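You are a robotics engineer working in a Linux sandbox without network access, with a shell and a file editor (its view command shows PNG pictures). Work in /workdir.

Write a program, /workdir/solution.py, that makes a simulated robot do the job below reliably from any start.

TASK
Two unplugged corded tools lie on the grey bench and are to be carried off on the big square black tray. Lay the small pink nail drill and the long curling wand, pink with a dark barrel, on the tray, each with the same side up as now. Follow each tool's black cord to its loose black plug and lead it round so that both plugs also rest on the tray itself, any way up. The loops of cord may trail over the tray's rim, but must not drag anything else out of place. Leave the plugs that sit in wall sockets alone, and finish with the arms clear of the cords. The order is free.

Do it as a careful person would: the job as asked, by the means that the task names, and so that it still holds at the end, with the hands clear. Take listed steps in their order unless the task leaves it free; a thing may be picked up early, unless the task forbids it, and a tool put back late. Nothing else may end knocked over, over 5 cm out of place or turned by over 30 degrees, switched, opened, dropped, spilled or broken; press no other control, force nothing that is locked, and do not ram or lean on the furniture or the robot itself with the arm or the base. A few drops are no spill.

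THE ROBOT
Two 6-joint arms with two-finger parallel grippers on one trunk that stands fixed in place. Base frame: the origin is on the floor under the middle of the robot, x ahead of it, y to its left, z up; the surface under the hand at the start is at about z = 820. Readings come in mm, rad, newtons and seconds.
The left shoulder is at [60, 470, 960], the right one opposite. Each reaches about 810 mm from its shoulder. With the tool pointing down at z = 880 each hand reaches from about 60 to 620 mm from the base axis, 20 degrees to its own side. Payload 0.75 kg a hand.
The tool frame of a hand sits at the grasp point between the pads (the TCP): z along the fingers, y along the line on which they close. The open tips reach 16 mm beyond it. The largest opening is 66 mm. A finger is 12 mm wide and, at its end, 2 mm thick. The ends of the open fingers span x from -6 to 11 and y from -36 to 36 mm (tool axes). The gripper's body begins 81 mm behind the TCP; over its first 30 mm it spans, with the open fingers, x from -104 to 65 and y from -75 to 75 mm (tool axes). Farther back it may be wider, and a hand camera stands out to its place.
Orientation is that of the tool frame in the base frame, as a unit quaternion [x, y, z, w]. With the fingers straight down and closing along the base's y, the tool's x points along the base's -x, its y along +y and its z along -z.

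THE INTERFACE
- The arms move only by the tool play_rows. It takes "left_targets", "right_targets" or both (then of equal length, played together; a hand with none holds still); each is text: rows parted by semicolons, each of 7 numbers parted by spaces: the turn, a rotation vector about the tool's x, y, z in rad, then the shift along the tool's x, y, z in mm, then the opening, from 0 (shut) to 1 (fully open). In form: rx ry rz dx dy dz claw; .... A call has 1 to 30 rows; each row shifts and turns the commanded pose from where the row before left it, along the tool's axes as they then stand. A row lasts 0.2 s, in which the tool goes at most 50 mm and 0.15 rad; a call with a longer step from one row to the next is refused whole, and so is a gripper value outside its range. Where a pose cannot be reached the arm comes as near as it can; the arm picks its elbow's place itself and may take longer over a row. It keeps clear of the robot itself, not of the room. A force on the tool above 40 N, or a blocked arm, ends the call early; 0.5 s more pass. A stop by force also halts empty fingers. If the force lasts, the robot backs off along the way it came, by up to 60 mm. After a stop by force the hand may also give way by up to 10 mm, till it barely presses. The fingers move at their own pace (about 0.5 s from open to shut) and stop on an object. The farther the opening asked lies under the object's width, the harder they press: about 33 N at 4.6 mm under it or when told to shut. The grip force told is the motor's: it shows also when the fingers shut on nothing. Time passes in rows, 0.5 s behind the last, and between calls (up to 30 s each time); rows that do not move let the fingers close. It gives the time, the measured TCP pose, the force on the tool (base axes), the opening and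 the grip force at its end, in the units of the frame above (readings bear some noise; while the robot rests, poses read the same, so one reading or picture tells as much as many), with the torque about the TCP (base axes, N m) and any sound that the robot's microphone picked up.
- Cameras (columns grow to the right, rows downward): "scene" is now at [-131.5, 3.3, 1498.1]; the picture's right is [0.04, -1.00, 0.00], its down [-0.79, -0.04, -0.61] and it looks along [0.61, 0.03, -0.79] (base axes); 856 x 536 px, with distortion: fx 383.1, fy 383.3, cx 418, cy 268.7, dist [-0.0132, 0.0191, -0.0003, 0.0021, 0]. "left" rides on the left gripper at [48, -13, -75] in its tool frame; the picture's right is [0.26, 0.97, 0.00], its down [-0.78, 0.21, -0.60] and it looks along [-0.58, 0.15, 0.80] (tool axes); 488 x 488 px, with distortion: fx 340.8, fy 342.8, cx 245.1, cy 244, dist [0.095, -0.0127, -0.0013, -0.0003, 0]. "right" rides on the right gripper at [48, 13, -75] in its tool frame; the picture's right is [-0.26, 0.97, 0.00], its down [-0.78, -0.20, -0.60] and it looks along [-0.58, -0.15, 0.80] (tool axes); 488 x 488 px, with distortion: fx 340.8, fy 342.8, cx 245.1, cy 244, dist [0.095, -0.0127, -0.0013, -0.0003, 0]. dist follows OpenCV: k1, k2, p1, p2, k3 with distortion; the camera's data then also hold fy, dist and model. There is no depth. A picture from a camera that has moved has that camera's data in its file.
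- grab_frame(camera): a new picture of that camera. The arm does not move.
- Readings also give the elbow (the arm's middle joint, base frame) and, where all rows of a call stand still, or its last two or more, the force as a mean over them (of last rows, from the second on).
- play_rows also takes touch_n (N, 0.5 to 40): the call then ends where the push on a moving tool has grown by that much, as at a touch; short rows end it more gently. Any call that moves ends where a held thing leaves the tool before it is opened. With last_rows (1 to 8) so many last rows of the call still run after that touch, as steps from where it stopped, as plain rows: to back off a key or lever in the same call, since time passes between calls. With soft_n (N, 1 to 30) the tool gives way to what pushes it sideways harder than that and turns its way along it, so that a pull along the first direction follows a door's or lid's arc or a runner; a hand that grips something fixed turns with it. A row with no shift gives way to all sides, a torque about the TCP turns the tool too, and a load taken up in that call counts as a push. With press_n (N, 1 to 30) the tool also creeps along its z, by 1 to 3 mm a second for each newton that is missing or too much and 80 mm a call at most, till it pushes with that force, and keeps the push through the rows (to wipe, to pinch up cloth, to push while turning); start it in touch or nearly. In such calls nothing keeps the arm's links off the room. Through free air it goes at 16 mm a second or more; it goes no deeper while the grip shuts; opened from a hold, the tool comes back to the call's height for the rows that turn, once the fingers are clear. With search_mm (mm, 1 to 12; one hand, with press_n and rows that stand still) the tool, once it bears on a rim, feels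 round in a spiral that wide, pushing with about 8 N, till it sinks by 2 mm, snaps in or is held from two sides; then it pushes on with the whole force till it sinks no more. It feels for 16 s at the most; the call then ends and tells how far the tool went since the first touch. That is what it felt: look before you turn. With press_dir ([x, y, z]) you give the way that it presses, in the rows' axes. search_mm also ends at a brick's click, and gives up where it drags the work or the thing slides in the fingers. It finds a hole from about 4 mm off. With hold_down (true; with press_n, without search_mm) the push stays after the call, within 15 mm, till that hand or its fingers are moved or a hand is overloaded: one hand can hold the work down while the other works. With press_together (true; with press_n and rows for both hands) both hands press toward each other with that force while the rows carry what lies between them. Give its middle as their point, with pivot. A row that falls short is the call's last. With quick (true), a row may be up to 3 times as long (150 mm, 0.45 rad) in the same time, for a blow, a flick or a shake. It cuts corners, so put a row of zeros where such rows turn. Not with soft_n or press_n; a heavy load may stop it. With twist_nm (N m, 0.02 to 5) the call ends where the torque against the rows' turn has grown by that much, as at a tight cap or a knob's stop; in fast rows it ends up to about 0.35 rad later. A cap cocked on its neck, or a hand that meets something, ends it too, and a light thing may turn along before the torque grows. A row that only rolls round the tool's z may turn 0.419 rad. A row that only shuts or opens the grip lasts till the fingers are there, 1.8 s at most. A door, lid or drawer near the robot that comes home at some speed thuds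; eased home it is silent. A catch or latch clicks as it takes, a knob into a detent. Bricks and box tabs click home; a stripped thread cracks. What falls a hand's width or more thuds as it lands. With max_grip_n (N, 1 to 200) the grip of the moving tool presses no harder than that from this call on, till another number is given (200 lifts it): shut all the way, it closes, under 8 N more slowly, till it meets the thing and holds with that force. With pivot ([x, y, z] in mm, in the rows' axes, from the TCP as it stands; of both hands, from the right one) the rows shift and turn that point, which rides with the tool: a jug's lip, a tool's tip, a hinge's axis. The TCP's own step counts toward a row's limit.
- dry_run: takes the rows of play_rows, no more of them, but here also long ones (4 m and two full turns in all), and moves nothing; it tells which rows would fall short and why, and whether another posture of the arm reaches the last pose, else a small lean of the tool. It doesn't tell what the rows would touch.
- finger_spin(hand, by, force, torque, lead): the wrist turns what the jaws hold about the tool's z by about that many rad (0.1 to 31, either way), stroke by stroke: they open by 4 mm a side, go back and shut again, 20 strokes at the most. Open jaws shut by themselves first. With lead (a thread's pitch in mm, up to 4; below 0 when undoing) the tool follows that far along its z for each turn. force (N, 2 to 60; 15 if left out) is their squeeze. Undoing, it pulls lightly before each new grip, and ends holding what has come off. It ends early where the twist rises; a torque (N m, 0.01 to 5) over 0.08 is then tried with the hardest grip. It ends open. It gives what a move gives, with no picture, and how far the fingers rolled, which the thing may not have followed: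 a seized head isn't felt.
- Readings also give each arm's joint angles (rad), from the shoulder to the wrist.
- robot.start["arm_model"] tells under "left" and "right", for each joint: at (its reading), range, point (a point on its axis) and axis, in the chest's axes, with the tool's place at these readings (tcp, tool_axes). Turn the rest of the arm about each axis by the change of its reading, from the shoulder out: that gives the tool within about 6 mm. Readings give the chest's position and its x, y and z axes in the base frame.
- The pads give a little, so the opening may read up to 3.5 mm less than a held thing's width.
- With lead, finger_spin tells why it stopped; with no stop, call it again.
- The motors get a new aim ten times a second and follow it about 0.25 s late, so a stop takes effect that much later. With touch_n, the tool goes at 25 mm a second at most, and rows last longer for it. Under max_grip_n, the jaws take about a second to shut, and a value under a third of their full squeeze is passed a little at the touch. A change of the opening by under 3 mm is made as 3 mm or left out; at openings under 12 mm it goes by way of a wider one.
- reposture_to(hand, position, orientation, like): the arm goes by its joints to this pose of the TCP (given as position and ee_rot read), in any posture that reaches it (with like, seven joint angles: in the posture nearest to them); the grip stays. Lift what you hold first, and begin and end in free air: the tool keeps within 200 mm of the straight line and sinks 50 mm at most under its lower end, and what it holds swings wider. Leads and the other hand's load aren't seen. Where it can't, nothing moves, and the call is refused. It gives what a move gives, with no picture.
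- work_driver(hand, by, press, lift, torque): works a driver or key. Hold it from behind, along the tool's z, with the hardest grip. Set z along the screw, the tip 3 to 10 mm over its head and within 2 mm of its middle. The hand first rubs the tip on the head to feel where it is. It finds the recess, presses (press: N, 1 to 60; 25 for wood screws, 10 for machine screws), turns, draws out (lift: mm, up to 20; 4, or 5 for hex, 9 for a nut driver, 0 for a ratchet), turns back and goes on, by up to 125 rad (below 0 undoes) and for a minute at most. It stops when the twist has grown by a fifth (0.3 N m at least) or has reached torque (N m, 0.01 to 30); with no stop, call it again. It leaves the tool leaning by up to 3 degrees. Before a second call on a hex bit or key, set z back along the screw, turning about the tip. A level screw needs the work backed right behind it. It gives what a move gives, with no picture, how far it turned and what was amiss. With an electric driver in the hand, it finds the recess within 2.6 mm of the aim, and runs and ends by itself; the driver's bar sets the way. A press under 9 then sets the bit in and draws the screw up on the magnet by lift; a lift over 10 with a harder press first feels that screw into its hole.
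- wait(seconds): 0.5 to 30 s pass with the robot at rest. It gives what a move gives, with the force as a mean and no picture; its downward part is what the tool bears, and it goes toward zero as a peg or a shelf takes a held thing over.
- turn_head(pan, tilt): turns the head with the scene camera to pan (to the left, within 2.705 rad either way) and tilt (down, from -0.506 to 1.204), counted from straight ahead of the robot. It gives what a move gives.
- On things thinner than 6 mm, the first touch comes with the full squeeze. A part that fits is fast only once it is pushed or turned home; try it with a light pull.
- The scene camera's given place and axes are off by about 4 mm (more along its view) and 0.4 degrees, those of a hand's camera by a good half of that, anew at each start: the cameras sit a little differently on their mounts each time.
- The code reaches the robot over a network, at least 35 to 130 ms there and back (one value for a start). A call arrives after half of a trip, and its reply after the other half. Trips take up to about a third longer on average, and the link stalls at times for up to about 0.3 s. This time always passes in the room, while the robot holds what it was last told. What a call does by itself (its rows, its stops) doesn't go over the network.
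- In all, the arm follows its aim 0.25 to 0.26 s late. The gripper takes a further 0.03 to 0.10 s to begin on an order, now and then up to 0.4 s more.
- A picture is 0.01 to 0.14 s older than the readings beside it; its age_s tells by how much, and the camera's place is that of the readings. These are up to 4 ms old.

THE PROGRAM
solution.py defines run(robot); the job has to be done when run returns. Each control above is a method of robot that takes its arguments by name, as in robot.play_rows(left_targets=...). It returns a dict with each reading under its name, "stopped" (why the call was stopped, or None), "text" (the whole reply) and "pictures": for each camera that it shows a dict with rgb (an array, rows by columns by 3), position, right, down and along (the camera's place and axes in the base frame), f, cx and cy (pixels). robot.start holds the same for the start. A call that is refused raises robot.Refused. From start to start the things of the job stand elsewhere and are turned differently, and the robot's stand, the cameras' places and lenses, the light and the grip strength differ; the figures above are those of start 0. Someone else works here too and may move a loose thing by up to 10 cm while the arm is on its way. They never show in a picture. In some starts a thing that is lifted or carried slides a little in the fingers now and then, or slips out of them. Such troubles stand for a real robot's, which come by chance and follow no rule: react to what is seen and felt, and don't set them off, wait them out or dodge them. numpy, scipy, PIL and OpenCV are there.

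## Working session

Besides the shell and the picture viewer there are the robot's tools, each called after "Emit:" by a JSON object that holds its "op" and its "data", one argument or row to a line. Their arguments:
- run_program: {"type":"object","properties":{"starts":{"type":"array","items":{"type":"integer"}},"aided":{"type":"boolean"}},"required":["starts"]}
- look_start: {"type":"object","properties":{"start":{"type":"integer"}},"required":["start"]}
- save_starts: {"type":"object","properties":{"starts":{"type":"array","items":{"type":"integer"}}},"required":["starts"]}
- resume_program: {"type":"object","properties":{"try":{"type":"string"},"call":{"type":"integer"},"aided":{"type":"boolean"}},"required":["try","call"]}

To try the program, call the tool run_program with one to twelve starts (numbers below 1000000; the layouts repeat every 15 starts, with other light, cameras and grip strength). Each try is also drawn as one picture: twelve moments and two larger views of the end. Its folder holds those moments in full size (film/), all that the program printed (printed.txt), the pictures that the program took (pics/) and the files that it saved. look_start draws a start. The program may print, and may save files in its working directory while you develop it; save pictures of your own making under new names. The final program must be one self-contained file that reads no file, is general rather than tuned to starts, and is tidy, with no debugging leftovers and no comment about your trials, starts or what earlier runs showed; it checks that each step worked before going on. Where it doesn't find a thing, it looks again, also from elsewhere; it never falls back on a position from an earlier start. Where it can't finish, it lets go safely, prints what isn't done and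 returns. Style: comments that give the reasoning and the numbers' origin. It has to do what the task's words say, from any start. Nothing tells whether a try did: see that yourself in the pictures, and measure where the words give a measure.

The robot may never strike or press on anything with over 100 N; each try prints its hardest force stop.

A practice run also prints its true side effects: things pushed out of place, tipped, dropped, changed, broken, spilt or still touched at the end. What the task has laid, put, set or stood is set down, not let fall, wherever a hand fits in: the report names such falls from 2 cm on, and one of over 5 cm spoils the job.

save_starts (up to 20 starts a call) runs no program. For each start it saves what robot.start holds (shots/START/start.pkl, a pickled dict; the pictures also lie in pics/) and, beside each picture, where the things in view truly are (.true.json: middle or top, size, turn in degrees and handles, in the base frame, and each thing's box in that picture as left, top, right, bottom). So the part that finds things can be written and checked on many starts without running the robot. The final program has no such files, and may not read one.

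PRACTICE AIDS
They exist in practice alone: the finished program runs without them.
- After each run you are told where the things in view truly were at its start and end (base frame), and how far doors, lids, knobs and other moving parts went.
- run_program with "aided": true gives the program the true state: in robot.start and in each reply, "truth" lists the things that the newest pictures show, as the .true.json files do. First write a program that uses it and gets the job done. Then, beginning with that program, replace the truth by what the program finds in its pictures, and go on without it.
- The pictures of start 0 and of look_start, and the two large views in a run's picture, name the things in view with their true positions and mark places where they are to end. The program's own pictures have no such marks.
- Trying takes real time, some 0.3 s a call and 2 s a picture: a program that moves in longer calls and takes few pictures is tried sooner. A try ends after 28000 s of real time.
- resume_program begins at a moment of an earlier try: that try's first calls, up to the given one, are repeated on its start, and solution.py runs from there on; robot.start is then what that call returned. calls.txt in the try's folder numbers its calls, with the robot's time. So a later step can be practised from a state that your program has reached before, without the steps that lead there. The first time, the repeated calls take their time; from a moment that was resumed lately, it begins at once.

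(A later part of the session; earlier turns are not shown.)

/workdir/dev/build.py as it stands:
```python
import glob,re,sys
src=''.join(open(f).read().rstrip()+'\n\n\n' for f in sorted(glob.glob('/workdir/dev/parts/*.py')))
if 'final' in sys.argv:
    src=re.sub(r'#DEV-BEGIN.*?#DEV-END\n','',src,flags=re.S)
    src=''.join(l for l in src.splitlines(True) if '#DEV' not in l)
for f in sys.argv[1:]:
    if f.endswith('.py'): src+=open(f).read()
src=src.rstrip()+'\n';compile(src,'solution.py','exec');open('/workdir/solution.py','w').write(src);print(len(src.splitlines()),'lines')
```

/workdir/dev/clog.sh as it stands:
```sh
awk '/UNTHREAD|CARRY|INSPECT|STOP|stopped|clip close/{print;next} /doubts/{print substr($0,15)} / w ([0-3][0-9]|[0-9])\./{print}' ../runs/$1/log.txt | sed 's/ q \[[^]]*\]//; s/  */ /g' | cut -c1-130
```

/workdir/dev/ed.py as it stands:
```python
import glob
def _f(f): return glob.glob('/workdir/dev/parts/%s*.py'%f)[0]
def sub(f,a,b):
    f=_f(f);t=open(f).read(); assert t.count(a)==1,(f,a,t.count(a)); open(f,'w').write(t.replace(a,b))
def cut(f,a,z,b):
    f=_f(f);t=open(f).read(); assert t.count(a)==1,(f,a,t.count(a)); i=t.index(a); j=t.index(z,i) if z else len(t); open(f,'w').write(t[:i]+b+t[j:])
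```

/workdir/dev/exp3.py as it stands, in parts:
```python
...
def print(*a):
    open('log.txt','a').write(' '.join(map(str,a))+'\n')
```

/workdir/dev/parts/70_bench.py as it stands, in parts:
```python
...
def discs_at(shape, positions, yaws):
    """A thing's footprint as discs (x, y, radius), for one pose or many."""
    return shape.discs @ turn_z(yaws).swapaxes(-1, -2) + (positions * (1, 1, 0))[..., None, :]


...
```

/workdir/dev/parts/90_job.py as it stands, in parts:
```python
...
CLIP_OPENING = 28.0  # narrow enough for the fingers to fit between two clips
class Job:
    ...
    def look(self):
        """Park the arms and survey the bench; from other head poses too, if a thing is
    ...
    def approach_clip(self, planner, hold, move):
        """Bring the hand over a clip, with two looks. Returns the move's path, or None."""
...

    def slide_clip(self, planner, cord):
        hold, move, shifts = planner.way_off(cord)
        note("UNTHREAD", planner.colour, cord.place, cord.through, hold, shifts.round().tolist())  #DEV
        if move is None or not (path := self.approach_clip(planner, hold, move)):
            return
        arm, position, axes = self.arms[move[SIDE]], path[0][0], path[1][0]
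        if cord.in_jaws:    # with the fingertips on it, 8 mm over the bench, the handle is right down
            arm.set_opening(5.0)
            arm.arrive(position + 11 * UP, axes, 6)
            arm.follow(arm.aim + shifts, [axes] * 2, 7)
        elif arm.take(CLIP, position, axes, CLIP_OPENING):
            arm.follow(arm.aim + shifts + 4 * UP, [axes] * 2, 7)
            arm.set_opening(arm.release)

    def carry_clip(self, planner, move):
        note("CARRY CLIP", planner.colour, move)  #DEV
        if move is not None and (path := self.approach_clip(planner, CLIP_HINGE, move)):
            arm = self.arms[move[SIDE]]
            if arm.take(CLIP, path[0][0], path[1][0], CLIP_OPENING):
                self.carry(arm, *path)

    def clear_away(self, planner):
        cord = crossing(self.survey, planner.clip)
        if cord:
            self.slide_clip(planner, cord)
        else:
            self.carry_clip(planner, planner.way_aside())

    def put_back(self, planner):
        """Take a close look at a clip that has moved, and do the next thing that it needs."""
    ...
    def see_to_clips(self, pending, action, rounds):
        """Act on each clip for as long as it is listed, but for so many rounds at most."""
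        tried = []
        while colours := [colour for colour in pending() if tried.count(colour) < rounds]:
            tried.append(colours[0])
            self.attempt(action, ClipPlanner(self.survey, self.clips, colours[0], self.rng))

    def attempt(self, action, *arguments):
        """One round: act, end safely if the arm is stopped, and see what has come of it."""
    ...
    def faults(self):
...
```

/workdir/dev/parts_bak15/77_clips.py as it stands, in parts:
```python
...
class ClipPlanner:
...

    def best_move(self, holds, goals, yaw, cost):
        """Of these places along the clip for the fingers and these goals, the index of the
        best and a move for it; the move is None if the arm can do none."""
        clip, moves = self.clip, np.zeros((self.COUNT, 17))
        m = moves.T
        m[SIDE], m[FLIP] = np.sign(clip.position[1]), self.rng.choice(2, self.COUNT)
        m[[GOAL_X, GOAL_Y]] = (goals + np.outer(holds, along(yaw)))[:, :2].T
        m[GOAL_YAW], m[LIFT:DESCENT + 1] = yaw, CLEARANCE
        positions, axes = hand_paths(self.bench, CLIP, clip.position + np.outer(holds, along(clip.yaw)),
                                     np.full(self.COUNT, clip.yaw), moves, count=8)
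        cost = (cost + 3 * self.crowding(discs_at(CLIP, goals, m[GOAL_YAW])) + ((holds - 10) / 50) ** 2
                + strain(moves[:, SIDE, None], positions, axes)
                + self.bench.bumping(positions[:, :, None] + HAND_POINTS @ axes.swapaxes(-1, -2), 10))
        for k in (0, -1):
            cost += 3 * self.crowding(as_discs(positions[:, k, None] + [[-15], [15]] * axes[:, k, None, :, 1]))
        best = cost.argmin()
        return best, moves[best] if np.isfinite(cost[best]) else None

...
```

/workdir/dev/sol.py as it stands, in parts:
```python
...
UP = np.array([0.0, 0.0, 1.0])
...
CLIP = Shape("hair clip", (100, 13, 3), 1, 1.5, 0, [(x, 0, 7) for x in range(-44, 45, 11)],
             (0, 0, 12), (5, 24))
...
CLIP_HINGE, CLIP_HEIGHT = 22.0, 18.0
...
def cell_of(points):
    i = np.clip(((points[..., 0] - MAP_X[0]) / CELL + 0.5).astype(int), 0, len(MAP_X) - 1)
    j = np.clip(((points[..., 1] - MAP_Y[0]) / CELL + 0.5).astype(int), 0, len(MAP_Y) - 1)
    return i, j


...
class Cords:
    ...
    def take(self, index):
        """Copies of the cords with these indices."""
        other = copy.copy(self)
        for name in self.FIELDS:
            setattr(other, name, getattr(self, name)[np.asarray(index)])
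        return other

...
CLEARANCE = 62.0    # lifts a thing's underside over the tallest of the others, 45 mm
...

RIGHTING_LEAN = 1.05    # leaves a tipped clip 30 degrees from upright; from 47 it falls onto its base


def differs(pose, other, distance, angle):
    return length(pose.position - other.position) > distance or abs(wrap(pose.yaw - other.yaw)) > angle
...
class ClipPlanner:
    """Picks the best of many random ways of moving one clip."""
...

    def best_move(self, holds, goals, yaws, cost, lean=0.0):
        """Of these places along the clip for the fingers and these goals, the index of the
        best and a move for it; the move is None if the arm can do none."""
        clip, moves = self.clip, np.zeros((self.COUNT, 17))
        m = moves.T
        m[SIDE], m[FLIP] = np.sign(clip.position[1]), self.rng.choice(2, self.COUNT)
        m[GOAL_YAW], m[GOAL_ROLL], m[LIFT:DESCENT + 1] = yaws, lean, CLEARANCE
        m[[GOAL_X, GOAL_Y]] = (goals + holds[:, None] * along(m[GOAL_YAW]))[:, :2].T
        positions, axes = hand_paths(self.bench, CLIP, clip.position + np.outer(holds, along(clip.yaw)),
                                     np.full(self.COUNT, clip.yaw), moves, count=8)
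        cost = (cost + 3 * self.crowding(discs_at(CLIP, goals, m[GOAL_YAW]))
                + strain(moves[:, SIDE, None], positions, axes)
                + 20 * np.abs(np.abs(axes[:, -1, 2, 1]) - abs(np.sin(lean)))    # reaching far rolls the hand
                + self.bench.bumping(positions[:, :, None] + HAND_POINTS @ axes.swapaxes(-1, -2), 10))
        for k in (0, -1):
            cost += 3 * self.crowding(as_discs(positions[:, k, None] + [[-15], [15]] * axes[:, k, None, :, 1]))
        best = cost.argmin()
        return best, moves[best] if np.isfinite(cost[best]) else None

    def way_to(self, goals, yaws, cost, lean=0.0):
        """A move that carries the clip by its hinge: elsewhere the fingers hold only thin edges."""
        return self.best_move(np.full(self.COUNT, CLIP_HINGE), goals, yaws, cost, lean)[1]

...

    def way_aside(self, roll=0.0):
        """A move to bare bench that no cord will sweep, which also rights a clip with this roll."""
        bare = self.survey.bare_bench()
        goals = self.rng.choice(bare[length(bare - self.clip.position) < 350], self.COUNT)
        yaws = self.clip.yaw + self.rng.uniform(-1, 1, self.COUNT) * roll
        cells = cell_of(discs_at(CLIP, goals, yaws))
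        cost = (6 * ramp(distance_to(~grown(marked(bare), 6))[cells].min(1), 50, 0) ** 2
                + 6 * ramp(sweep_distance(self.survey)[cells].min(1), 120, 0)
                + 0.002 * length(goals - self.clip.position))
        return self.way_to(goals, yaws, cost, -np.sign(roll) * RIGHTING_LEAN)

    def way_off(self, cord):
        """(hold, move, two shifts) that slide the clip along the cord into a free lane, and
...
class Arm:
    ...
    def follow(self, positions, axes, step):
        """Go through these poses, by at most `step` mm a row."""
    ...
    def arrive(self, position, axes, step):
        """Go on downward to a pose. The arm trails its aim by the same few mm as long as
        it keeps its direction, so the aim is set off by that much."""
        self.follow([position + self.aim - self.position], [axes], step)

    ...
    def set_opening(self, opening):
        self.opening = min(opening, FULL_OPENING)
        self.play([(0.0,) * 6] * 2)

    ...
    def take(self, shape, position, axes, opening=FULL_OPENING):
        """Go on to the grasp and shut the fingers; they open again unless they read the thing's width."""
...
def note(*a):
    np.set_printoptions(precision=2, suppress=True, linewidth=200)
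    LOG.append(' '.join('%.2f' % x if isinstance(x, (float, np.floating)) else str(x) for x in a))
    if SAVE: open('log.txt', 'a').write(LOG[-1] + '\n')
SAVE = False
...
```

```bash
cd /workdir/dev && cat > e1.py <<'E'
from ed import *
sub('77','''
RIGHTING_LEAN = 1.05    # leaves a tipped clip 30 degrees from upright; from 47 it falls onto its base

''','''
''')
sub('77','def best_move(self, holds, goals, yaws, cost, lean=0.0):','def best_move(self, holds, goals, yaws, cost):')
sub('77','m[GOAL_YAW], m[GOAL_ROLL], m[LIFT:DESCENT + 1] = yaws, lean, CLEARANCE','m[GOAL_YAW], m[LIFT:DESCENT + 1] = yaws, CLEARANCE')
sub('77','+ 20 * np.abs(np.abs(axes[:, -1, 2, 1]) - abs(np.sin(lean)))    # reaching','+ 20 * np.abs(axes[:, -1, 2, 1])    # reaching')
sub('77','def way_to(self, goals, yaws, cost, lean=0.0):','def way_to(self, goals, yaw, cost):')
sub('77','CLIP_HINGE), goals, yaws, cost, lean)[1]','CLIP_HINGE), goals, yaw, cost)[1]')
sub('77','def best_move(self, holds, goals, yaws, cost):','def best_move(self, holds, goals, yaw, cost):')
sub('77','= yaws, CLEARANCE','= yaw, CLEARANCE')
cut('77','    def way_aside','        bare = ','''    def way_aside(self):
        """A move to bare bench that no cord will sweep."""
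''')
sub('77','''        yaws = self.clip.yaw + self.rng.uniform(-1, 1, self.COUNT) * roll
        cells = cell_of(discs_at(CLIP, goals, yaws))
''','''        cells = cell_of(discs_at(CLIP, goals, self.clip.yaw))
''')
sub('77','''        return self.way_to(goals, yaws, cost, -np.sign(roll) * RIGHTING_LEAN)
''','''        return self.way_to(goals, self.clip.yaw, cost)

    def way_up(self, roll):
        """(hold, move, two shifts) that roll a tipped clip back onto its base under the fingertips.
        That is easiest near the thin end, and takes 20 mm; the arm trails by up to 10 more."""
        holds, shifts = np.full(self.COUNT, -27.0), np.outer((15, 30), np.sign(roll) * self.clip.axes[:, 1])
        goals = np.tile(self.clip.position + shifts[1], (self.COUNT, 1))
        return holds[0], self.best_move(holds, goals, self.clip.yaw, 0.0)[1], shifts
''')
cut('90','    def slide_clip','        elif arm.take(CLIP, position','''    def slide_clip(self, planner, hold, move, shifts, pressing):
        """Move a clip along the bench, under the fingertips or between them."""
        note("UNTHREAD", planner.colour, pressing, hold, shifts.round().tolist())  #DEV
        if move is None or not (path := self.approach_clip(planner, hold, move)):
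            return
        arm, position, axes = self.arms[move[SIDE]], path[0][0], path[1][0]
        if pressing:    # to 8 mm over the bench, where the handle is right down
            arm.set_opening(5.0)
            arm.arrive(position + 11 * UP, axes, 6)
            arm.follow(arm.aim + shifts, [axes] * 2, 7)
''')
sub('90','''        if cord:
            self.slide_clip(planner, cord)''','''        if cord:
            self.slide_clip(planner, *planner.way_off(cord), cord.in_jaws)''')
sub('90','''            self.slide_clip(planner, cord)
        elif roll:
            planner.clip = pose
            self.carry_clip(planner, planner.way_aside(roll))
''','''            self.slide_clip(planner, *planner.way_off(cord), cord.in_jaws)
        elif roll:
            planner.clip = pose
            self.slide_clip(planner, *planner.way_up(roll), True)
''')
E
python e1.py && cat > x_tip.py <<'E'
def run(robot):
    global SAVE; SAVE = True
    job = Job(robot)
    job.look()
    def tip(planner, sign):
        shifts = np.outer((12, 24), sign * planner.clip.axes[:, 1])
        move = planner.way_to(np.tile(planner.clip.position + shifts[1], (planner.COUNT, 1)), planner.clip.yaw, 0.0)
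        path = job.approach_clip(planner, 18.0, move)
        if not path: return
        arm, position, axes = job.arms[1], path[0][0], path[1][0]
        arm.set_opening(5.0); arm.arrive(position + 13 * UP, axes, 6); arm.follow(arm.aim + shifts, [axes] * 2, 7)
    for c, sign in (('pink', -1), ('yellow', 1)):
        note('UNTHREAD TIP', c)
        job.attempt(tip, ClipPlanner(job.survey, job.clips, c, job.rng), sign)
    job.see_to_clips(job.stray_clips, job.put_back, 4)
    print(job.faults())
E
python build.py x_tip.py; cat parts/70_bench.py parts/65_reach.py
```

```text
2333 lines
# ---------------------------------------------------------------- the bench as one cord meets it

def discs_at(shape, positions, yaws):
    """A thing's footprint as discs (x, y, radius), for one pose or many."""
    return shape.discs @ turn_z(yaws).swapaxes(-1, -2) + (positions * (1, 1, 0))[..., None, :]


def gaps(first, second):
    """For each of the first discs, the gap to the nearest of the second."""
    first, second = first[..., None, :], second[..., None, :, :]
    return (length(first[..., :2] - second[..., :2]) - first[..., 2] - second[..., 2]).min(-1)


def tray_margin(tray, shape, discs):
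    """How far inside the rim a thing lies. A plug's sleeve may stand out over it."""
    discs = discs[..., :1, :] if shape is PLUG else discs
    return (TRAY_INNER - TRAY_HALF - outside(tray, TRAY_SIZE, discs) - discs[..., 2]).min(-1)


def as_discs(nodes):
    return nodes * (1, 1, 0) + (0, 0, CORD_RADIUS)


class Bench:
    """Maps of all but one tool and its plug: the ground on which its cord lies, what
    that cord may drag or catch on, and what the hand has to clear."""

    def __init__(self, survey, shape):
        view, self.survey = survey.view, survey
        self.height, self.drag, self.snag = np.zeros((3,) + GRID.shape[:2], np.float32)
        on_bench = (GRID[..., 0] > survey.front_edge + 20) & (np.abs(GRID[..., 1]) < 740)
        free = on_bench & ~grown(view.from_above(survey.big + survey.covered, TRACE_Z) > 0.5, 14)

        def region(image, radius):
            return opened((view.from_above(image, TRACE_Z) > 0.5) & free, radius)

        # Drag is the cost of each mm that a cord slides on a thing: light ones go along.
        # Snag is the cost of each mm that it presses on into a thing's side.
        foil = region(ndimage.binary_closing(blur(view.blue, 1.5) < -0.04, iterations=3), 20)
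        self.add(grown(foil, 6), 1, drag=0.06)
        coloured = region(view.gaudy, 3)
        coloured |= region(view.pink, 3) & grown(coloured, 45)
        standing = region(view.light > 1.14, 10) & ~grown(foil, 10) | coloured & (GRID[..., 0] > 690)
        if survey.mixer is not None:
            standing &= outside(survey.mixer, MIXER_SIZE, GRID) > 30
        standing &= (GRID[..., 0] > 660) | (np.abs(GRID[..., 1]) > 540) & (GRID[..., 0] > 480)    # not glare
        self.add(grown(standing, 10), 150, drag=0.01)
        self.add(grown(coloured & ~standing, 14), CLIP_HEIGHT, drag=0.06, snag=0.06)
        if survey.mixer is not None:
            self.add(outside(survey.mixer, MIXER_SIZE, GRID) < 8, MIXER_SIZE[2], drag=0.001, snag=0.02)
        rim = outside(survey.tray, TRAY_SIZE, GRID)
        self.add(rim < 6, TRAY_SIZE[2], snag=0.004)
        self.add(rim < -11, TRAY_FLOOR - BENCH_Z)

        other = other_tool(shape)
        self.others = np.vstack([discs_at(s, p.position, p.yaw)
                                 for s, p in ((other, survey.tools[other]), (PLUG, survey.plugs[other]))])
        self.other_cord = as_discs(survey.lines[other])
        self.add(np.any([grown(marked(self.others[self.others[:, 2] > r - 8]), r) for r in (12, 20, 28)], 0),
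                 36, drag=0.01, snag=0.03)

        # For each cell: the ground's height and slope, and the scale's nearest side as a plane.
        lying = blur(self.height * (self.height < 100), 5)
        self.off_scale = GRID[..., 0] + 1e3
        if survey.scale is not None:
            plate = opened(outside(survey.scale, SCALE_SIZE, GRID) < 0, 25)
            self.off_scale = blur(distance_to(plate) - distance_to(~plate), 2)
            self.add(self.off_scale < 8, SCALE_SIZE[2], drag=0.002)
        self.outward = along(heading(np.dstack(np.gradient(self.off_scale))))
        self.ground = np.float32(np.dstack([BENCH_Z + lying, *np.gradient(lying, CELL), self.outward[..., :2],
                                            self.off_scale - (self.outward * GRID).sum(-1)]))
        self.tall = np.where(self.height > 100, 320, self.height)   # any of them may be the lamp
        self.tall[MAP_X < 200] = 20                                 # the robot's base
        self.tall[MAP_X > 800] = 300                                # the row of bottles
        for side in (1, -1):
            self.tall[length((GRID - shoulder_of(side))[..., :2]) < 100] = 200
        if survey.mixer is not None:
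            x, y, _ = np.moveaxis(survey.mixer.local(GRID), -1, 0)
            self.tall[(np.abs(y) < 55) & (x > -140)] = 500          # its head overhangs its foot
            self.add((np.abs(y) < 50) & (x > 50), 500, drag=0.02)
        self.overhung = ramp(distance_to(self.tall > 400), 50, 0)
        self.room = distance_to((self.tall > 0) | ~on_bench)
        self.cord = self.cord_points(shape)
        self.way_round = None if survey.scale is None else self.way_along_cord()

    def add(self, mask, height, drag=0.0, snag=0.0):
        self.height[mask], self.drag[mask], self.snag[mask] = height, drag, snag

    def cord_points(self, shape):
        """The traced cord as the model's nodes: on the ground, and rising to its two ends."""
        survey, view = self.survey, self.survey.view
        tool, plug, line = survey.tools[shape], survey.plugs[shape], survey.lines[shape].copy()
        line[[0, -1]] = view.at_height(np.array([tool.place(shape.anchor), plug.place(PLUG.anchor)]), TRACE_Z)
        points = resample(line, LINKS)[1:]
        cells = cell_of(points)
        depth = -self.off_scale[cells]
        z = self.ground[cells][:, 0] + CORD_RADIUS
        if depth.max() < 25:    # a cord that only skirts the scale lies beside or behind it
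            points += self.outward[cells] * (depth + 6).clip(0)[:, None]
        else:
            z += SCALE_SIZE[2] * ramp(depth, -70, -10)
        z[-3:] = np.maximum(z[-3:], plug.position[2] - np.array([20, 10, 0]))
        z[0] = max(z[0], tool.position[2] - 6)
        return np.vstack([view.at_height(points, z), plug.position])

    def way_along_cord(self):
        """Waypoints that lead the plug back along its cord, above the scale and ever higher.
        The height stays under the length passed, so the cord peels off the bench slack."""
        scale, heights = self.survey.scale, np.array([250.0, 330, 420, 505, 570, 580])
        passed = [250, 370, 460, 540, 620, 740]
        points = scale.local(resample(self.cord[::-1], 760)[passed])
        points = scale.place(np.clip(points, (-np.inf, -SCALE_SIZE[1] / 2, 0), (np.inf, SCALE_SIZE[1] / 2, 0)))
        shoulder = shoulder_of(np.sign(scale.position[1]))
        out = (points - shoulder) * (1, 1, 0)
        reach = np.sqrt((WRIST_REACH + HAND - 35) ** 2 - (BENCH_Z + heights - shoulder[2]) ** 2)
        return points - unit(out) * (length(out) - reach).clip(0)[:, None] + np.outer(heights, UP)

    def rubbing(self, before, after):
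        """The cost of one step of the cords' motion."""
        cells = cell_of(after)
        top, moved = BENCH_Z + self.height[cells], np.maximum(length((after - before)[..., :2]) - 0.5, 0)
        return (moved * (self.drag[cells] * ramp(after[..., 2] - top, 22, 6)
                         + self.snag[cells] * ramp(before[..., 2] - top, -1, -10)
                         + 0.03 * self.overhung[cells] * ramp(after[..., 2] - BENCH_Z, 100, 170))).max(-1)

    def nearing(self, before, after):
        """The cost of a low stretch of cord closing in on the scale sideways, as if to slip under it."""
        cells = cell_of(after)
        outward, tangents = self.outward[cells], unit(np.gradient(after, axis=1))
        closing = (((before - after) * outward).sum(-1) - 0.3).clip(0) * (1 - (tangents * outward).sum(-1) ** 2)
        return 0.15 * (closing * ramp(self.off_scale[cells], 50, 15) * ramp(after[..., 2] - SCALE_TOP, 1, -8)).max(-1)

    def lasso(self, cords):
        """How surely each cord lies round the scale, as seen from the tray."""
        cells = cell_of(cords)
        beyond = (self.outward[cells] * unit(cords - self.survey.tray.position)).sum(-1)
        return ramp((ramp(cords[..., 2] - SCALE_TOP, 5, -5) * ramp(self.off_scale[cells], 160, 100)
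                     * ramp(beyond, 0.2, 0.6)).mean(-1), 0.18, 0.33)

    def bumping(self, points, clearance):
        """The cost of these points of a hand or its load coming near what stands about."""
        room = points[..., 2] - BENCH_Z - self.tall[cell_of(points)]
        return 6 * ramp(room.reshape(len(points), -1).min(1), clearance, clearance - 25)
# ---------------------------------------------------------------- what the arms can do

UPPER_ARM, FOREARM, HAND = 306.0, 300.0, 200.0      # from the robot's arm model
WRIST_REACH = 570.0     # of 606: stretched further, the joints' friction passes for a collision
DOWN = np.diag([-1.0, 1.0, -1.0])

# The fingers' backs and the corners of the gripper's body and camera, in the tool frame.
HAND_POINTS = np.array([(x, y, -40) for x in (-15, 20) for y in (-52, 52)]
                       + [(x, y, -81) for x in (-45, 45) for y in (-75, 0, 75)]
                       + [(-104, 0, -95), (70, 0, -70), (0, 0, -200)], float)


def shoulder_of(side):
    """Side is 1 for the left arm and -1 for the right one."""
    return np.array([60.0, 0.0, 960.0]) + np.multiply.outer(side, (0.0, 470.0, 0.0))


def within_reach(side, position, axes):
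    """The hand's axes, leant away from the shoulder just enough for the wrist to reach."""
    out, fingers = position - shoulder_of(side), axes[..., 2]
    far = length(out)
    allowed = np.arccos(np.clip((far ** 2 + HAND ** 2 - WRIST_REACH ** 2) / (2 * HAND * far), -1, 1))
    actual = np.arccos(np.clip((fingers * out).sum(-1) / far, -1, 1))
    return turn(unit(np.cross(fingers, out)) * np.maximum(actual - allowed, 0)[..., None]) @ axes


def posture(side, positions, axes):
    """The wrist's place from the shoulder and its three joints' angles, with the elbow up,
    along paths of the hand."""
    wrist = positions - HAND * axes[..., 2] - shoulder_of(side)
    far = length(wrist)
    slope = np.arcsin(wrist[..., 2] / far) - np.arccos(
        np.clip((far ** 2 + FOREARM ** 2 - UPPER_ARM ** 2) / (2 * far * FOREARM), -1, 1))
    forearm = along(heading(wrist)) * np.cos(slope)[..., None] + np.multiply.outer(np.sin(slope), UP)
    level, hinge = along(heading(wrist) + np.pi / 2), unit(np.cross(forearm, axes[..., 2]))
    bend = np.arccos(np.clip((forearm * axes[..., 2]).sum(-1), -1, 1))
    twist = np.arccos(np.clip((level * hinge).sum(-1), -1, 1))
    roll = np.unwrap(np.arctan2((hinge * axes[..., 0]).sum(-1), (hinge * axes[..., 1]).sum(-1)))
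    return wrist, twist, bend, np.abs(roll)


def strain(side, positions, axes):
    """A cost for paths of the hand; infinite where a joint would come near its end or
    the wrist would pass through straight."""
    wrist, twist, bend, roll = posture(side, positions, axes)
    far = length(wrist)
    barred = ((far > WRIST_REACH + 2) | (far < 150) | (twist > 1.3) | (bend < 0.33) | (bend > 2.05)
              | (roll > 2.8) | (np.abs(heading(wrist)) > 1.9) | (length(wrist[..., :2]) < 110))
    return np.where(barred, np.inf, 0.3 * ramp(far, 540, 570) + 0.6 * ramp(bend, 0.55, 0.33)
                    + 0.5 * ramp(roll, 2.4, 2.8) + 0.5 * ramp(twist, 0.7, 1.3)).max(-1)
```

Emit:
{"op": "run_program", "data": {
  "starts": [3,6,9],
  "aided": true
}}

```text
start 3: the program ran to its end; ended at 76 s after 42 calls; force stops 0; side effects: none; picture: runs/030_start3/film.png
truly, at the start (base frame, mm): nail drill middle [341.0, 296.0, 834.0], turned 92.0 degrees; serving tray middle [439.0, 44.0, 827.0], turned 177.0 degrees; curling wand middle [476.0, -178.0, 841.0], turned -87.0 degrees; curling wand plug middle [471.0, -346.0, 841.0], turned -28.0 degrees; nail drill plug middle [695.0, 342.0, 841.0], turned -94.0 degrees; curling wand switch middle [545.0, -174.0, 865.0], turned to -12.0 degrees (shut -12.0, open 12.0); nail drill switch middle [342.0, 293.0, 851.0], turned to -12.0 degrees (shut -12.0, open 12.0); nail drill bit middle [338.0, 394.0, 834.0], turned to -0.0 degrees (shut 0.0, open 360.0); nail drill cord middle [367.0, 419.0, 823.0]; colour mixer paddle middle [712.0, 205.0, 1083.0], turned to 0.0 degrees (shut 0.0, open 360.0); colour scale tare button middle [554.0, -430.0, 839.0], slid to -0.0 (shut 0.0, open 2.0); colour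 mixer switch middle [654.0, 143.0, 841.0], turned to -12.0 degrees (shut -12.0, open 12.0); colour scale middle [640.0, -375.0, 829.0], turned -90.0 degrees; curling wand cord middle [620.0, -402.0, 830.0]
truly, at the end (base frame, mm): nail drill middle [341.0, 296.0, 834.0], turned 92.0 degrees; serving tray middle [439.0, 44.0, 827.0], turned 177.0 degrees; curling wand middle [476.0, -178.0, 841.0], turned -87.0 degrees; curling wand plug middle [471.0, -346.0, 841.0], turned -28.0 degrees; nail drill plug middle [695.0, 342.0, 841.0], turned -94.0 degrees; nail drill bit middle [338.0, 394.0, 834.0], turned to -0.0 degrees (shut 0.0, open 360.0); nail drill cord middle [367.0, 419.0, 823.0]; nail drill switch middle [342.0, 293.0, 851.0], turned to -12.0 degrees (shut -12.0, open 12.0); sectioning clip lever middle [510.0, 543.0, 832.0], turned to -0.0 degrees (shut 0.0, open 30.0); sectioning clip middle [510.0, 543.0, 821.0], turned -92.0 degrees; colour scale tare button middle [554.0, -430.0, 839.0], slid to -0.0 (shut 0.0, open 2.0); sectioning clip lever middle [558.0, 545.0, 832.0], turned to -0.0 degrees (shut 0.0, open 30.0); sectioning clip middle [558.0, 545.0, 821.0], turned -91.0 degrees; sectioning clip lever middle [530.0, 655.0, 832.0], turned to -0.0 degrees (shut 0.0, open 30.0); sectioning clip middle [530.0, 655.0, 821.0], turned -92.0 degrees; curling wand cord middle [620.0, -402.0, 830.0]
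truly, parts that move: curling wand switch turns from -12 (shut) to 12 (open) degrees: -12 at the start, -12 to -12 on the way, -12 at the end; nail drill switch turns from -12 (shut) to 12 (open) degrees: -12 at the start, -12 to -12 on the way, -12 at the end; nail drill bit turns from 0 (shut) to 360 (open) degrees: -0 at the start, -0 to -0 on the way, -0 at the end; colour mixer paddle turns from 0 (shut) to 360 (open) degrees: 0 at the start, 0 to 0 on the way, 0 at the end; colour scale tare button slides from 0 (shut) to 2 (open) mm: -0 at the start, -0 to -0 on the way, -0 at the end; colour mixer switch turns from -12 (shut) to 12 (open) degrees: -12 at the start, -12 to -12 on the way, -12 at the end; sectioning clip lever turns from 0 (shut) to 30 (open) degrees: -0 at the start, -0 to -0 on the way, -0 at the end; sectioning clip lever turns from 0 (shut) to 30 (open) degrees: -0 at the start, -0 to -0 on the way, -0 at the end
['the curling wand is not lying on the tray', "the curling wand's plug is not lying on the tray", 'the nail drill is not lying on the tray', "the nail drill's plug is not lying on the tray", "the nail drill's cord may touch the robot"]

start 6: the program ran to its end; ended at 76 s after 42 calls; force stops 0; side effects: none; picture: runs/030_start6/film.png
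truly, at the start (base frame, mm): nail drill middle [399.0, 325.0, 834.0], turned -158.0 degrees; serving tray middle [363.0, 46.0, 827.0], turned -88.0 degrees; curling wand middle [494.0, -230.0, 841.0], turned 93.0 degrees; curling wand plug middle [454.0, -403.0, 841.0], turned 27.0 degrees; nail drill plug middle [654.0, 386.0, 841.0], turned 94.0 degrees; curling wand switch middle [425.0, -234.0, 865.0], turned to -12.0 degrees (shut -12.0, open 12.0); nail drill bit middle [308.0, 289.0, 834.0], turned to -0.0 degrees (shut 0.0, open 360.0); nail drill switch middle [402.0, 327.0, 851.0], turned to -12.0 degrees (shut -12.0, open 12.0); curling wand cord middle [296.0, -388.0, 818.0]; colour mixer switch middle [654.0, 143.0, 841.0], turned to -12.0 degrees (shut -12.0, open 12.0); nail drill cord middle [671.0, 205.0, 833.0]; colour mixer paddle middle [712.0, 205.0, 1083.0], turned to 0.0 degrees (shut 0.0, open 360.0); colour scale tare button middle [554.0, -430.0, 839.0], slid to -0.0 (shut 0.0, open 2.0); colour scale middle [640.0, -375.0, 829.0], turned -90.0 degrees
truly, at the end (base frame, mm): nail drill middle [399.0, 325.0, 834.0], turned -158.0 degrees; serving tray middle [363.0, 46.0, 827.0], turned -88.0 degrees; curling wand middle [494.0, -230.0, 841.0], turned 93.0 degrees; curling wand plug middle [454.0, -403.0, 841.0], turned 27.0 degrees; nail drill plug middle [654.0, 386.0, 841.0], turned 94.0 degrees; curling wand cord middle [296.0, -388.0, 818.0]; nail drill switch middle [402.0, 327.0, 851.0], turned to -12.0 degrees (shut -12.0, open 12.0); nail drill bit middle [308.0, 289.0, 834.0], turned to -0.0 degrees (shut 0.0, open 360.0); curling wand switch middle [425.0, -234.0, 865.0], turned to -12.0 degrees (shut -12.0, open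 12.0); colour scale tare button middle [554.0, -430.0, 839.0], slid to -0.0 (shut 0.0, open 2.0); sectioning clip lever middle [536.0, 545.0, 833.0], turned to -0.0 degrees (shut 0.0, open 30.0); sectioning clip middle [539.0, 546.0, 823.0], turned -83.0 degrees; sectioning clip lever middle [558.0, 545.0, 832.0], turned to -0.0 degrees (shut 0.0, open 30.0); sectioning clip middle [558.0, 545.0, 821.0], turned -91.0 degrees; sectioning clip lever middle [530.0, 655.0, 832.0], turned to -0.0 degrees (shut 0.0, open 30.0); sectioning clip middle [530.0, 655.0, 821.0], turned -92.0 degrees
truly, parts that move: curling wand switch turns from -12 (shut) to 12 (open) degrees: -12 at the start, -12 to -12 on the way, -12 at the end; nail drill bit turns from 0 (shut) to 360 (open) degrees: -0 at the start, -0 to -0 on the way, -0 at the end; nail drill switch turns from -12 (shut) to 12 (open) degrees: -12 at the start, -12 to -12 on the way, -12 at the end; colour mixer switch turns from -12 (shut) to 12 (open) degrees: -12 at the start, -12 to -12 on the way, -12 at the end; colour mixer paddle turns from 0 (shut) to 360 (open) degrees: 0 at the start, 0 to 0 on the way, 0 at the end; colour scale tare button slides from 0 (shut) to 2 (open) mm: -0 at the start, -0 to -0 on the way, -0 at the end; sectioning clip lever turns from 0 (shut) to 30 (open) degrees: -0 at the start, -0 to -0 on the way, -0 at the end; sectioning clip lever turns from 0 (shut) to 30 (open) degrees: -0 at the start, -0 to -0 on the way, -0 at the end
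['the curling wand is not lying on the tray', "the curling wand's plug is not lying on the tray", "the curling wand's cord may touch the robot", 'the nail drill is not lying on the tray', "the nail drill's plug is not lying on the tray"]

start 9: the program ran to its end; ended at 77 s after 42 calls; force stops 0; side effects: none; picture: runs/030_start9/film.png
truly, at the start (base frame, mm): nail drill middle [290.0, 179.0, 834.0], turned 150.0 degrees; serving tray middle [420.0, -50.0, 827.0], turned 0.0 degrees; curling wand middle [416.0, -298.0, 841.0], turned -103.0 degrees; curling wand plug middle [269.0, -442.0, 841.0], turned -141.0 degrees; nail drill plug middle [457.0, 213.0, 841.0], turned -146.0 degrees; nail drill switch middle [294.0, 178.0, 851.0], turned to -12.0 degrees (shut -12.0, open 12.0); nail drill bit middle [206.0, 228.0, 834.0], turned to 0.0 degrees (shut 0.0, open 360.0); nail drill cord middle [242.0, 217.0, 800.0]; curling wand switch middle [484.0, -314.0, 865.0], turned to -12.0 degrees (shut -12.0, open 12.0); colour mixer paddle middle [662.0, 105.0, 1083.0], turned to 0.0 degrees (shut 0.0, open 360.0); colour mixer switch middle [604.0, 43.0, 841.0], turned to -12.0 degrees (shut -12.0, open 12.0); curling wand cord middle [451.0, -465.0, 834.0]; colour scale tare button middle [504.0, -530.0, 839.0], slid to -0.0 (shut 0.0, open 2.0); sectioning clip lever middle [480.0, 445.0, 832.0], turned to -0.0 degrees (shut 0.0, open 30.0); colour scale middle [590.0, -475.0, 829.0], turned -90.0 degrees; colour mixer middle [720.0, 105.0, 921.0], turned -90.0 degrees
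truly, at the end (base frame, mm): nail drill middle [290.0, 179.0, 834.0], turned 150.0 degrees; serving tray middle [420.0, -50.0, 827.0], turned 0.0 degrees; curling wand middle [416.0, -298.0, 841.0], turned -103.0 degrees; curling wand plug middle [269.0, -442.0, 841.0], turned -141.0 degrees; nail drill plug middle [457.0, 213.0, 841.0], turned -146.0 degrees; curling wand cord middle [451.0, -465.0, 834.0]; sectioning clip lever middle [460.0, 446.0, 832.0], turned to -0.0 degrees (shut 0.0, open 30.0); sectioning clip middle [460.0, 446.0, 821.0], turned -93.0 degrees; sectioning clip lever middle [480.0, 555.0, 832.0], turned to -0.0 degrees (shut 0.0, open 30.0); colour scale tare button middle [504.0, -530.0, 839.0], slid to -0.0 (shut 0.0, open 2.0); curling wand switch middle [484.0, -314.0, 865.0], turned to -12.0 degrees (shut -12.0, open 12.0); sectioning clip lever middle [508.0, 445.0, 832.0], turned to -0.0 degrees (shut 0.0, open 30.0); sectioning clip middle [480.0, 555.0, 821.0], turned -92.0 degrees; sectioning clip middle [508.0, 445.0, 821.0], turned -91.0 degrees; sectioning clip lever middle [524.0, 556.0, 832.0], turned to -0.0 degrees (shut 0.0, open 30.0); sectioning clip middle [524.0, 557.0, 821.0], turned -91.0 degrees
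truly, parts that move: nail drill switch turns from -12 (shut) to 12 (open) degrees: -12 at the start, -12 to -12 on the way, -12 at the end; nail drill bit turns from 0 (shut) to 360 (open) degrees: 0 at the start, 0 to 0 on the way, 0 at the end; curling wand switch turns from -12 (shut) to 12 (open) degrees: -12 at the start, -12 to -12 on the way, -12 at the end; colour mixer paddle turns from 0 (shut) to 360 (open) degrees: 0 at the start, 0 to 0 on the way, 0 at the end; colour mixer switch turns from -12 (shut) to 12 (open) degrees: -12 at the start, -12 to -12 on the way, -12 at the end; colour scale tare button slides from 0 (shut) to 2 (open) mm: -0 at the start, -0 to -0 on the way, -0 at the end; sectioning clip lever turns from 0 (shut) to 30 (open) degrees: -0 at the start, -0 to -0 on the way, -0 at the end; sectioning clip lever turns from 0 (shut) to 30 (open) degrees: -0 at the start, -0 to -0 on the way, -0 at the end
['the curling wand is not lying on the tray', "the curling wand's plug is not lying on the tray", 'the nail drill is not lying on the tray', "the nail drill's plug is not lying on the tray", "the nail drill's cord may touch the robot"]
```

```bash
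cd /workdir/dev && sh clog.sh 030_start6; cat > x_tip.py <<'E'
def run(robot):
    global SAVE; SAVE = True
    job = Job(robot)
    job.look()
    def tip(planner, sign, shift):
        move = planner.way_to(np.tile(planner.clip.position + shift * planner.clip.axes[:, 1], (planner.COUNT, 1)), planner.clip.yaw, 0.0)
        move[GOAL_ROLL] = sign * 0.93
        path = job.approach_clip(planner, CLIP_HINGE, move)
        arm = job.arms[1]
        if path and arm.take(CLIP, path[0][0] + 5 * UP, path[1][0], CLIP_OPENING):
            way = path[0][:, 2] > path[0][-1, 2] + 30
            arm.follow(path[0][way], path[1][way], 25)
            arm.follow([path[0][-1] + 14 * UP], [path[1][-1]], 15)
            arm.set_opening(40.)
    for c, sign, shift in (('pink', -1, -20), ('teal', 1, -30)):
        note('UNTHREAD TIP', c)
        job.attempt(tip, ClipPlanner(job.survey, job.clips, c, job.rng), sign, shift)
    job.see_to_clips(job.stray_clips, job.put_back, 4)
    print(job.faults()[:2])
E
python build.py x_tip.py; sed -n 1,110p parts/75_plan.py
```

```text
[('pi', 518, 535, -94), ('pu', 546, 537, -90), ('te', 516, 644, -93), ('ye', 548, 644, -85)]
UNTHREAD TIP pink
clip close 3 [12.65 9.7 1.5 -0.07 0. 0. ]
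clip close 4 [11.04 8.08 -6. -0.08 0. 0. ]
 left 18.60 [528. 530. 874.] [ 0.5 -3.4 1.6] F [-5.5, -0.8, 2.5] w 5.30 
 left 20.40 [526. 527. 843.] [ 2.8 -1.5 8.6] F [4.2, 1.5, 11.4] w 5.50 
 left 21.70 [502. 529. 843.] [ 2.3 -3.3 3.5] F [3.7, -0.2, 5.5] w 5.30 
 left 23.70 [504. 526. 978.] [ -1.3 -2.8 -17.5] F [0.8, -0.6, -7.5] w 5.30 
[('pi', 527, 536, -84), ('pu', 548, 536, -89), ('te', 516, 644, -92), ('ye', 547, 645, -84)]
UNTHREAD TIP yellow
clip close 6 [10.19 7.94 3.5 -0.1 0. 0. ]
clip close 7 [ 9.83 6.12 -3. -0.1 0. 0. ]
 left 40.00 [557. 638. 877.] [-0.8 -3.4 -0.6] F [-4.9, -2.3, 2.8] w 5.70 
 left 41.80 [558. 635. 846.] [ 1.3 -0.4 6. ] F [5.0, 4.0, 9.2] w 5.90 
 left 43.10 [582. 638. 846.] [-0.3 0.2 6.1] F [-21.4, -5.2, 5.9] w 5.90 
 left 45.20 [582. 638. 981.] [ 0.5 -1.6 -25.6] F [2.9, 0.8, -7.0] w 5.70 
[('pi', 527, 536, -84), ('pu', 548, 537, -90), ('te', 517, 644, -92), ('ye', 561, 645, -90)]
clip close 9 [ 9.25 10.73 2.5 -0.11 0. 0. ]
INSPECT pink 0.00
[('pi', 527, 536, -84), ('pu', 548, 536, -89), ('te', 517, 644, -92), ('ye', 562, 645, -90)]
clip close 11 [10.66 7.97 2.5 -0.08 0. 0. ]
INSPECT yellow 0.00
[('pi', 527, 536, -84), ('pu', 548, 537, -89), ('te', 517, 644, -93), ('ye', 561, 645, -90)]
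2336 lines
# ---------------------------------------------------------------- planning
# Costs are rough risks: about 1 for any move at all, 10 for a sure failure.

# A move is a row of numbers: which end of the cord (0 tool, 1 plug) and which arm; whether
# the hand is turned by half a turn, whether the thing turns the long way round, and whether
# it is first led round the scale; the fingers' lean along the thing, and across it at the
# start and at the goal; the goal; the heights over the start, midway and over the goal; the
# midway point's shift and extra turn.
(END, SIDE, FLIP, LONG_WAY, LED_ROUND, PITCH, ROLL, GOAL_ROLL, GOAL_X, GOAL_Y, GOAL_YAW,
 LIFT, VIA_Z, DESCENT, VIA_X, VIA_Y, VIA_YAW) = range(17)
MUTATION = np.array([[0, 0, 0, 0, 0, .05, .02, .02, 5, 5, .05, 20, 25, 10, 25, 25, .15],
                     [0, 0, 0, 0, 0, .08, .04, .06, 12, 12, .25, 35, 40, 25, 40, 40, .3]])
CLEARANCE = 62.0    # lifts a thing's underside over the tallest of the others, 45 mm
HOVER = np.array([25.0, 0.0, -100.0])   # from here, in its own axes, the hand has a thing in full view
ANY_CORNER, STAGING = (0, 1, 2, 3), None
HOPELESS = 60.0     # no plan that costs as much is tried
BASE_EDGE = 200.0   # a loop that comes nearer than this touches the robot's base


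def hand_paths(bench, shape, positions, yaws, moves, spacing=None, count=None):
    """The TCP's positions and axes along each move of things that lie at these poses."""
    m = moves.T
    spin = wrap(m[GOAL_YAW] - yaws)
    spin = spin - 2 * np.pi * np.sign(spin) * m[LONG_WAY]
    goal = np.stack([m[GOAL_X], m[GOAL_Y], np.zeros_like(spin)], -1)
    # A thing that is held rolled lands on one foot, some 20 mm from its middle.
    goal[:, 2] = (np.where(outside(bench.survey.tray, TRAY_SIZE, goal) < 0, TRAY_FLOOR, BENCH_Z)
                  + shape.rest + 20 * np.abs(m[GOAL_ROLL]))
    start, goal = positions + turn_z(yaws) @ shape.grasp, goal + turn_z(yaws + spin) @ shape.grasp
    ends = np.stack([np.c_[start, yaws, m[ROLL]], np.c_[goal, yaws + spin, m[GOAL_ROLL]]], 1)
    corners = np.array([[1, 0], [1, 0], [0.5, 0.5], [0, 1], [0, 1]]) @ ends
    corners[:, 1:4, 2] += moves[:, [LIFT, VIA_Z, DESCENT]]
    corners[:, 2, [0, 1, 3]] += moves[:, [VIA_X, VIA_Y, VIA_YAW]]
    if m[LED_ROUND].all():
        corners = corners[:, [0, 1] + [1] * len(bench.way_round) + [2, 3, 4]]
        corners[:, 2:-3, :3] = bench.way_round
    legs = np.diff(corners, axis=1)
    spans = length(legs * (1, 1, 1, 110, 110)) + 1e-6
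    count = count or int(spans.sum(1).max() / spacing) + 2
    run = np.outer(spans.sum(1), np.linspace(0, 1, count))[..., None] - (np.cumsum(spans, 1) - spans)[:, None]
    path = corners[:, :1] + np.clip(run / spans[:, None], 0, 1) @ legs
    held = turn(np.outer(m[PITCH], (0, 1, 0))) @ turn_z(np.pi * m[FLIP]) @ DOWN
    axes = turn_z(path[..., 3]) @ turn(path[..., 4:] * (1, 0, 0)) @ held[:, None]
    return path[..., :3], within_reach(m[SIDE][:, None], path[..., :3], axes)


def hand_path(bench, shape, pose, move):
    """Like hand_paths(), for one move, in steps that the arm can follow."""
    positions, axes = hand_paths(bench, shape, pose.position[None], np.array([pose.yaw]), move[None], spacing=15)
    return positions[0], axes[0]


def crossings(cords):
    """Whether each cord, given by points every half link, crosses itself, and how much higher
    the stretch nearer the plug is there. No loop is shorter than four links."""
    count, rows = cords.shape[1], np.arange(len(cords))
    apart = length(cords[:, :, None, :2] - cords[:, None, :, :2]) + 1e3 * np.tri(count, k=7)
    first, second = np.divmod(apart.reshape(len(cords), -1).argmin(1), count)
    return apart[rows, first, second] < 20, cords[rows, second, 2] - cords[rows, first, 2]


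class Futures(Cords):
    """Cords, each with the poses of its two ends and the moves that led there."""

    FIELDS = Cords.FIELDS + ("places", "yaws", "moves", "cost")

    def __init__(self, shape, poses, points):
        super().__init__(shape, poses[0], points)
        self.places = np.array([[pose.position for pose in poses]])
        self.yaws = np.array([[pose.yaw for pose in poses]])
        self.moves, self.cost = np.zeros((1, 0, 17)), np.zeros(1)

    def feelers(self):
        """Points every half link along the cords; the last is at the plug's underside."""
        nodes = self.nodes()
        points = np.repeat(nodes, 2, 1)[:, :-1]
        points[:, 1::2] = (nodes[:, 1:] + nodes[:, :-1]) / 2
        points[:, -1, 2] -= self.radii[-1] - CORD_RADIUS
        return points


class History:
    """What the robot remembers of one cord."""

    def __init__(self):
        self.first_rest = None  # the shape in which it first lay
        self.plan = ()          # what is left of the last plan
        self.last_end = None    # the end that was moved last
        self.detours = 0        # moves that brought nothing onto the tray
        self.misses = 0         # grasps in a row that came to nothing
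        self.pinned = False     # whether the other tool has come to lie on it
        self.propped = False    # whether its tool was felt to land on something
        self.touch_ups = 2      # moves that may yet be spent on its loop, its tool's tilt or freeing it


class Planner:
    """Searches for up to three moves that bring one tool and its plug onto the tray."""

    def __init__(self, survey, shape, history, rng, wand=None):
        """`wand` is where the wand is going to lie, if the drill goes first."""
        self.shapes, self.tray, self.wand = (shape, PLUG), survey.tray, wand
        self.bench, self.front_edge = Bench(survey, shape), survey.front_edge
        self.history, self.rng = history, rng
        self.goes_first = not all(survey.on_tray(other_tool(shape)))
        self.done = np.array(survey.on_tray(shape))
        self.done[0] &= not (self.done[1] and survey.tilted(shape))     # moving the plug may cure that
        poses = survey.tools[shape], survey.plugs[shape]
        self.now = now = Futures(shape, poses, self.bench.cord)
        if history.first_rest is None:
            history.first_rest = now.rest
```

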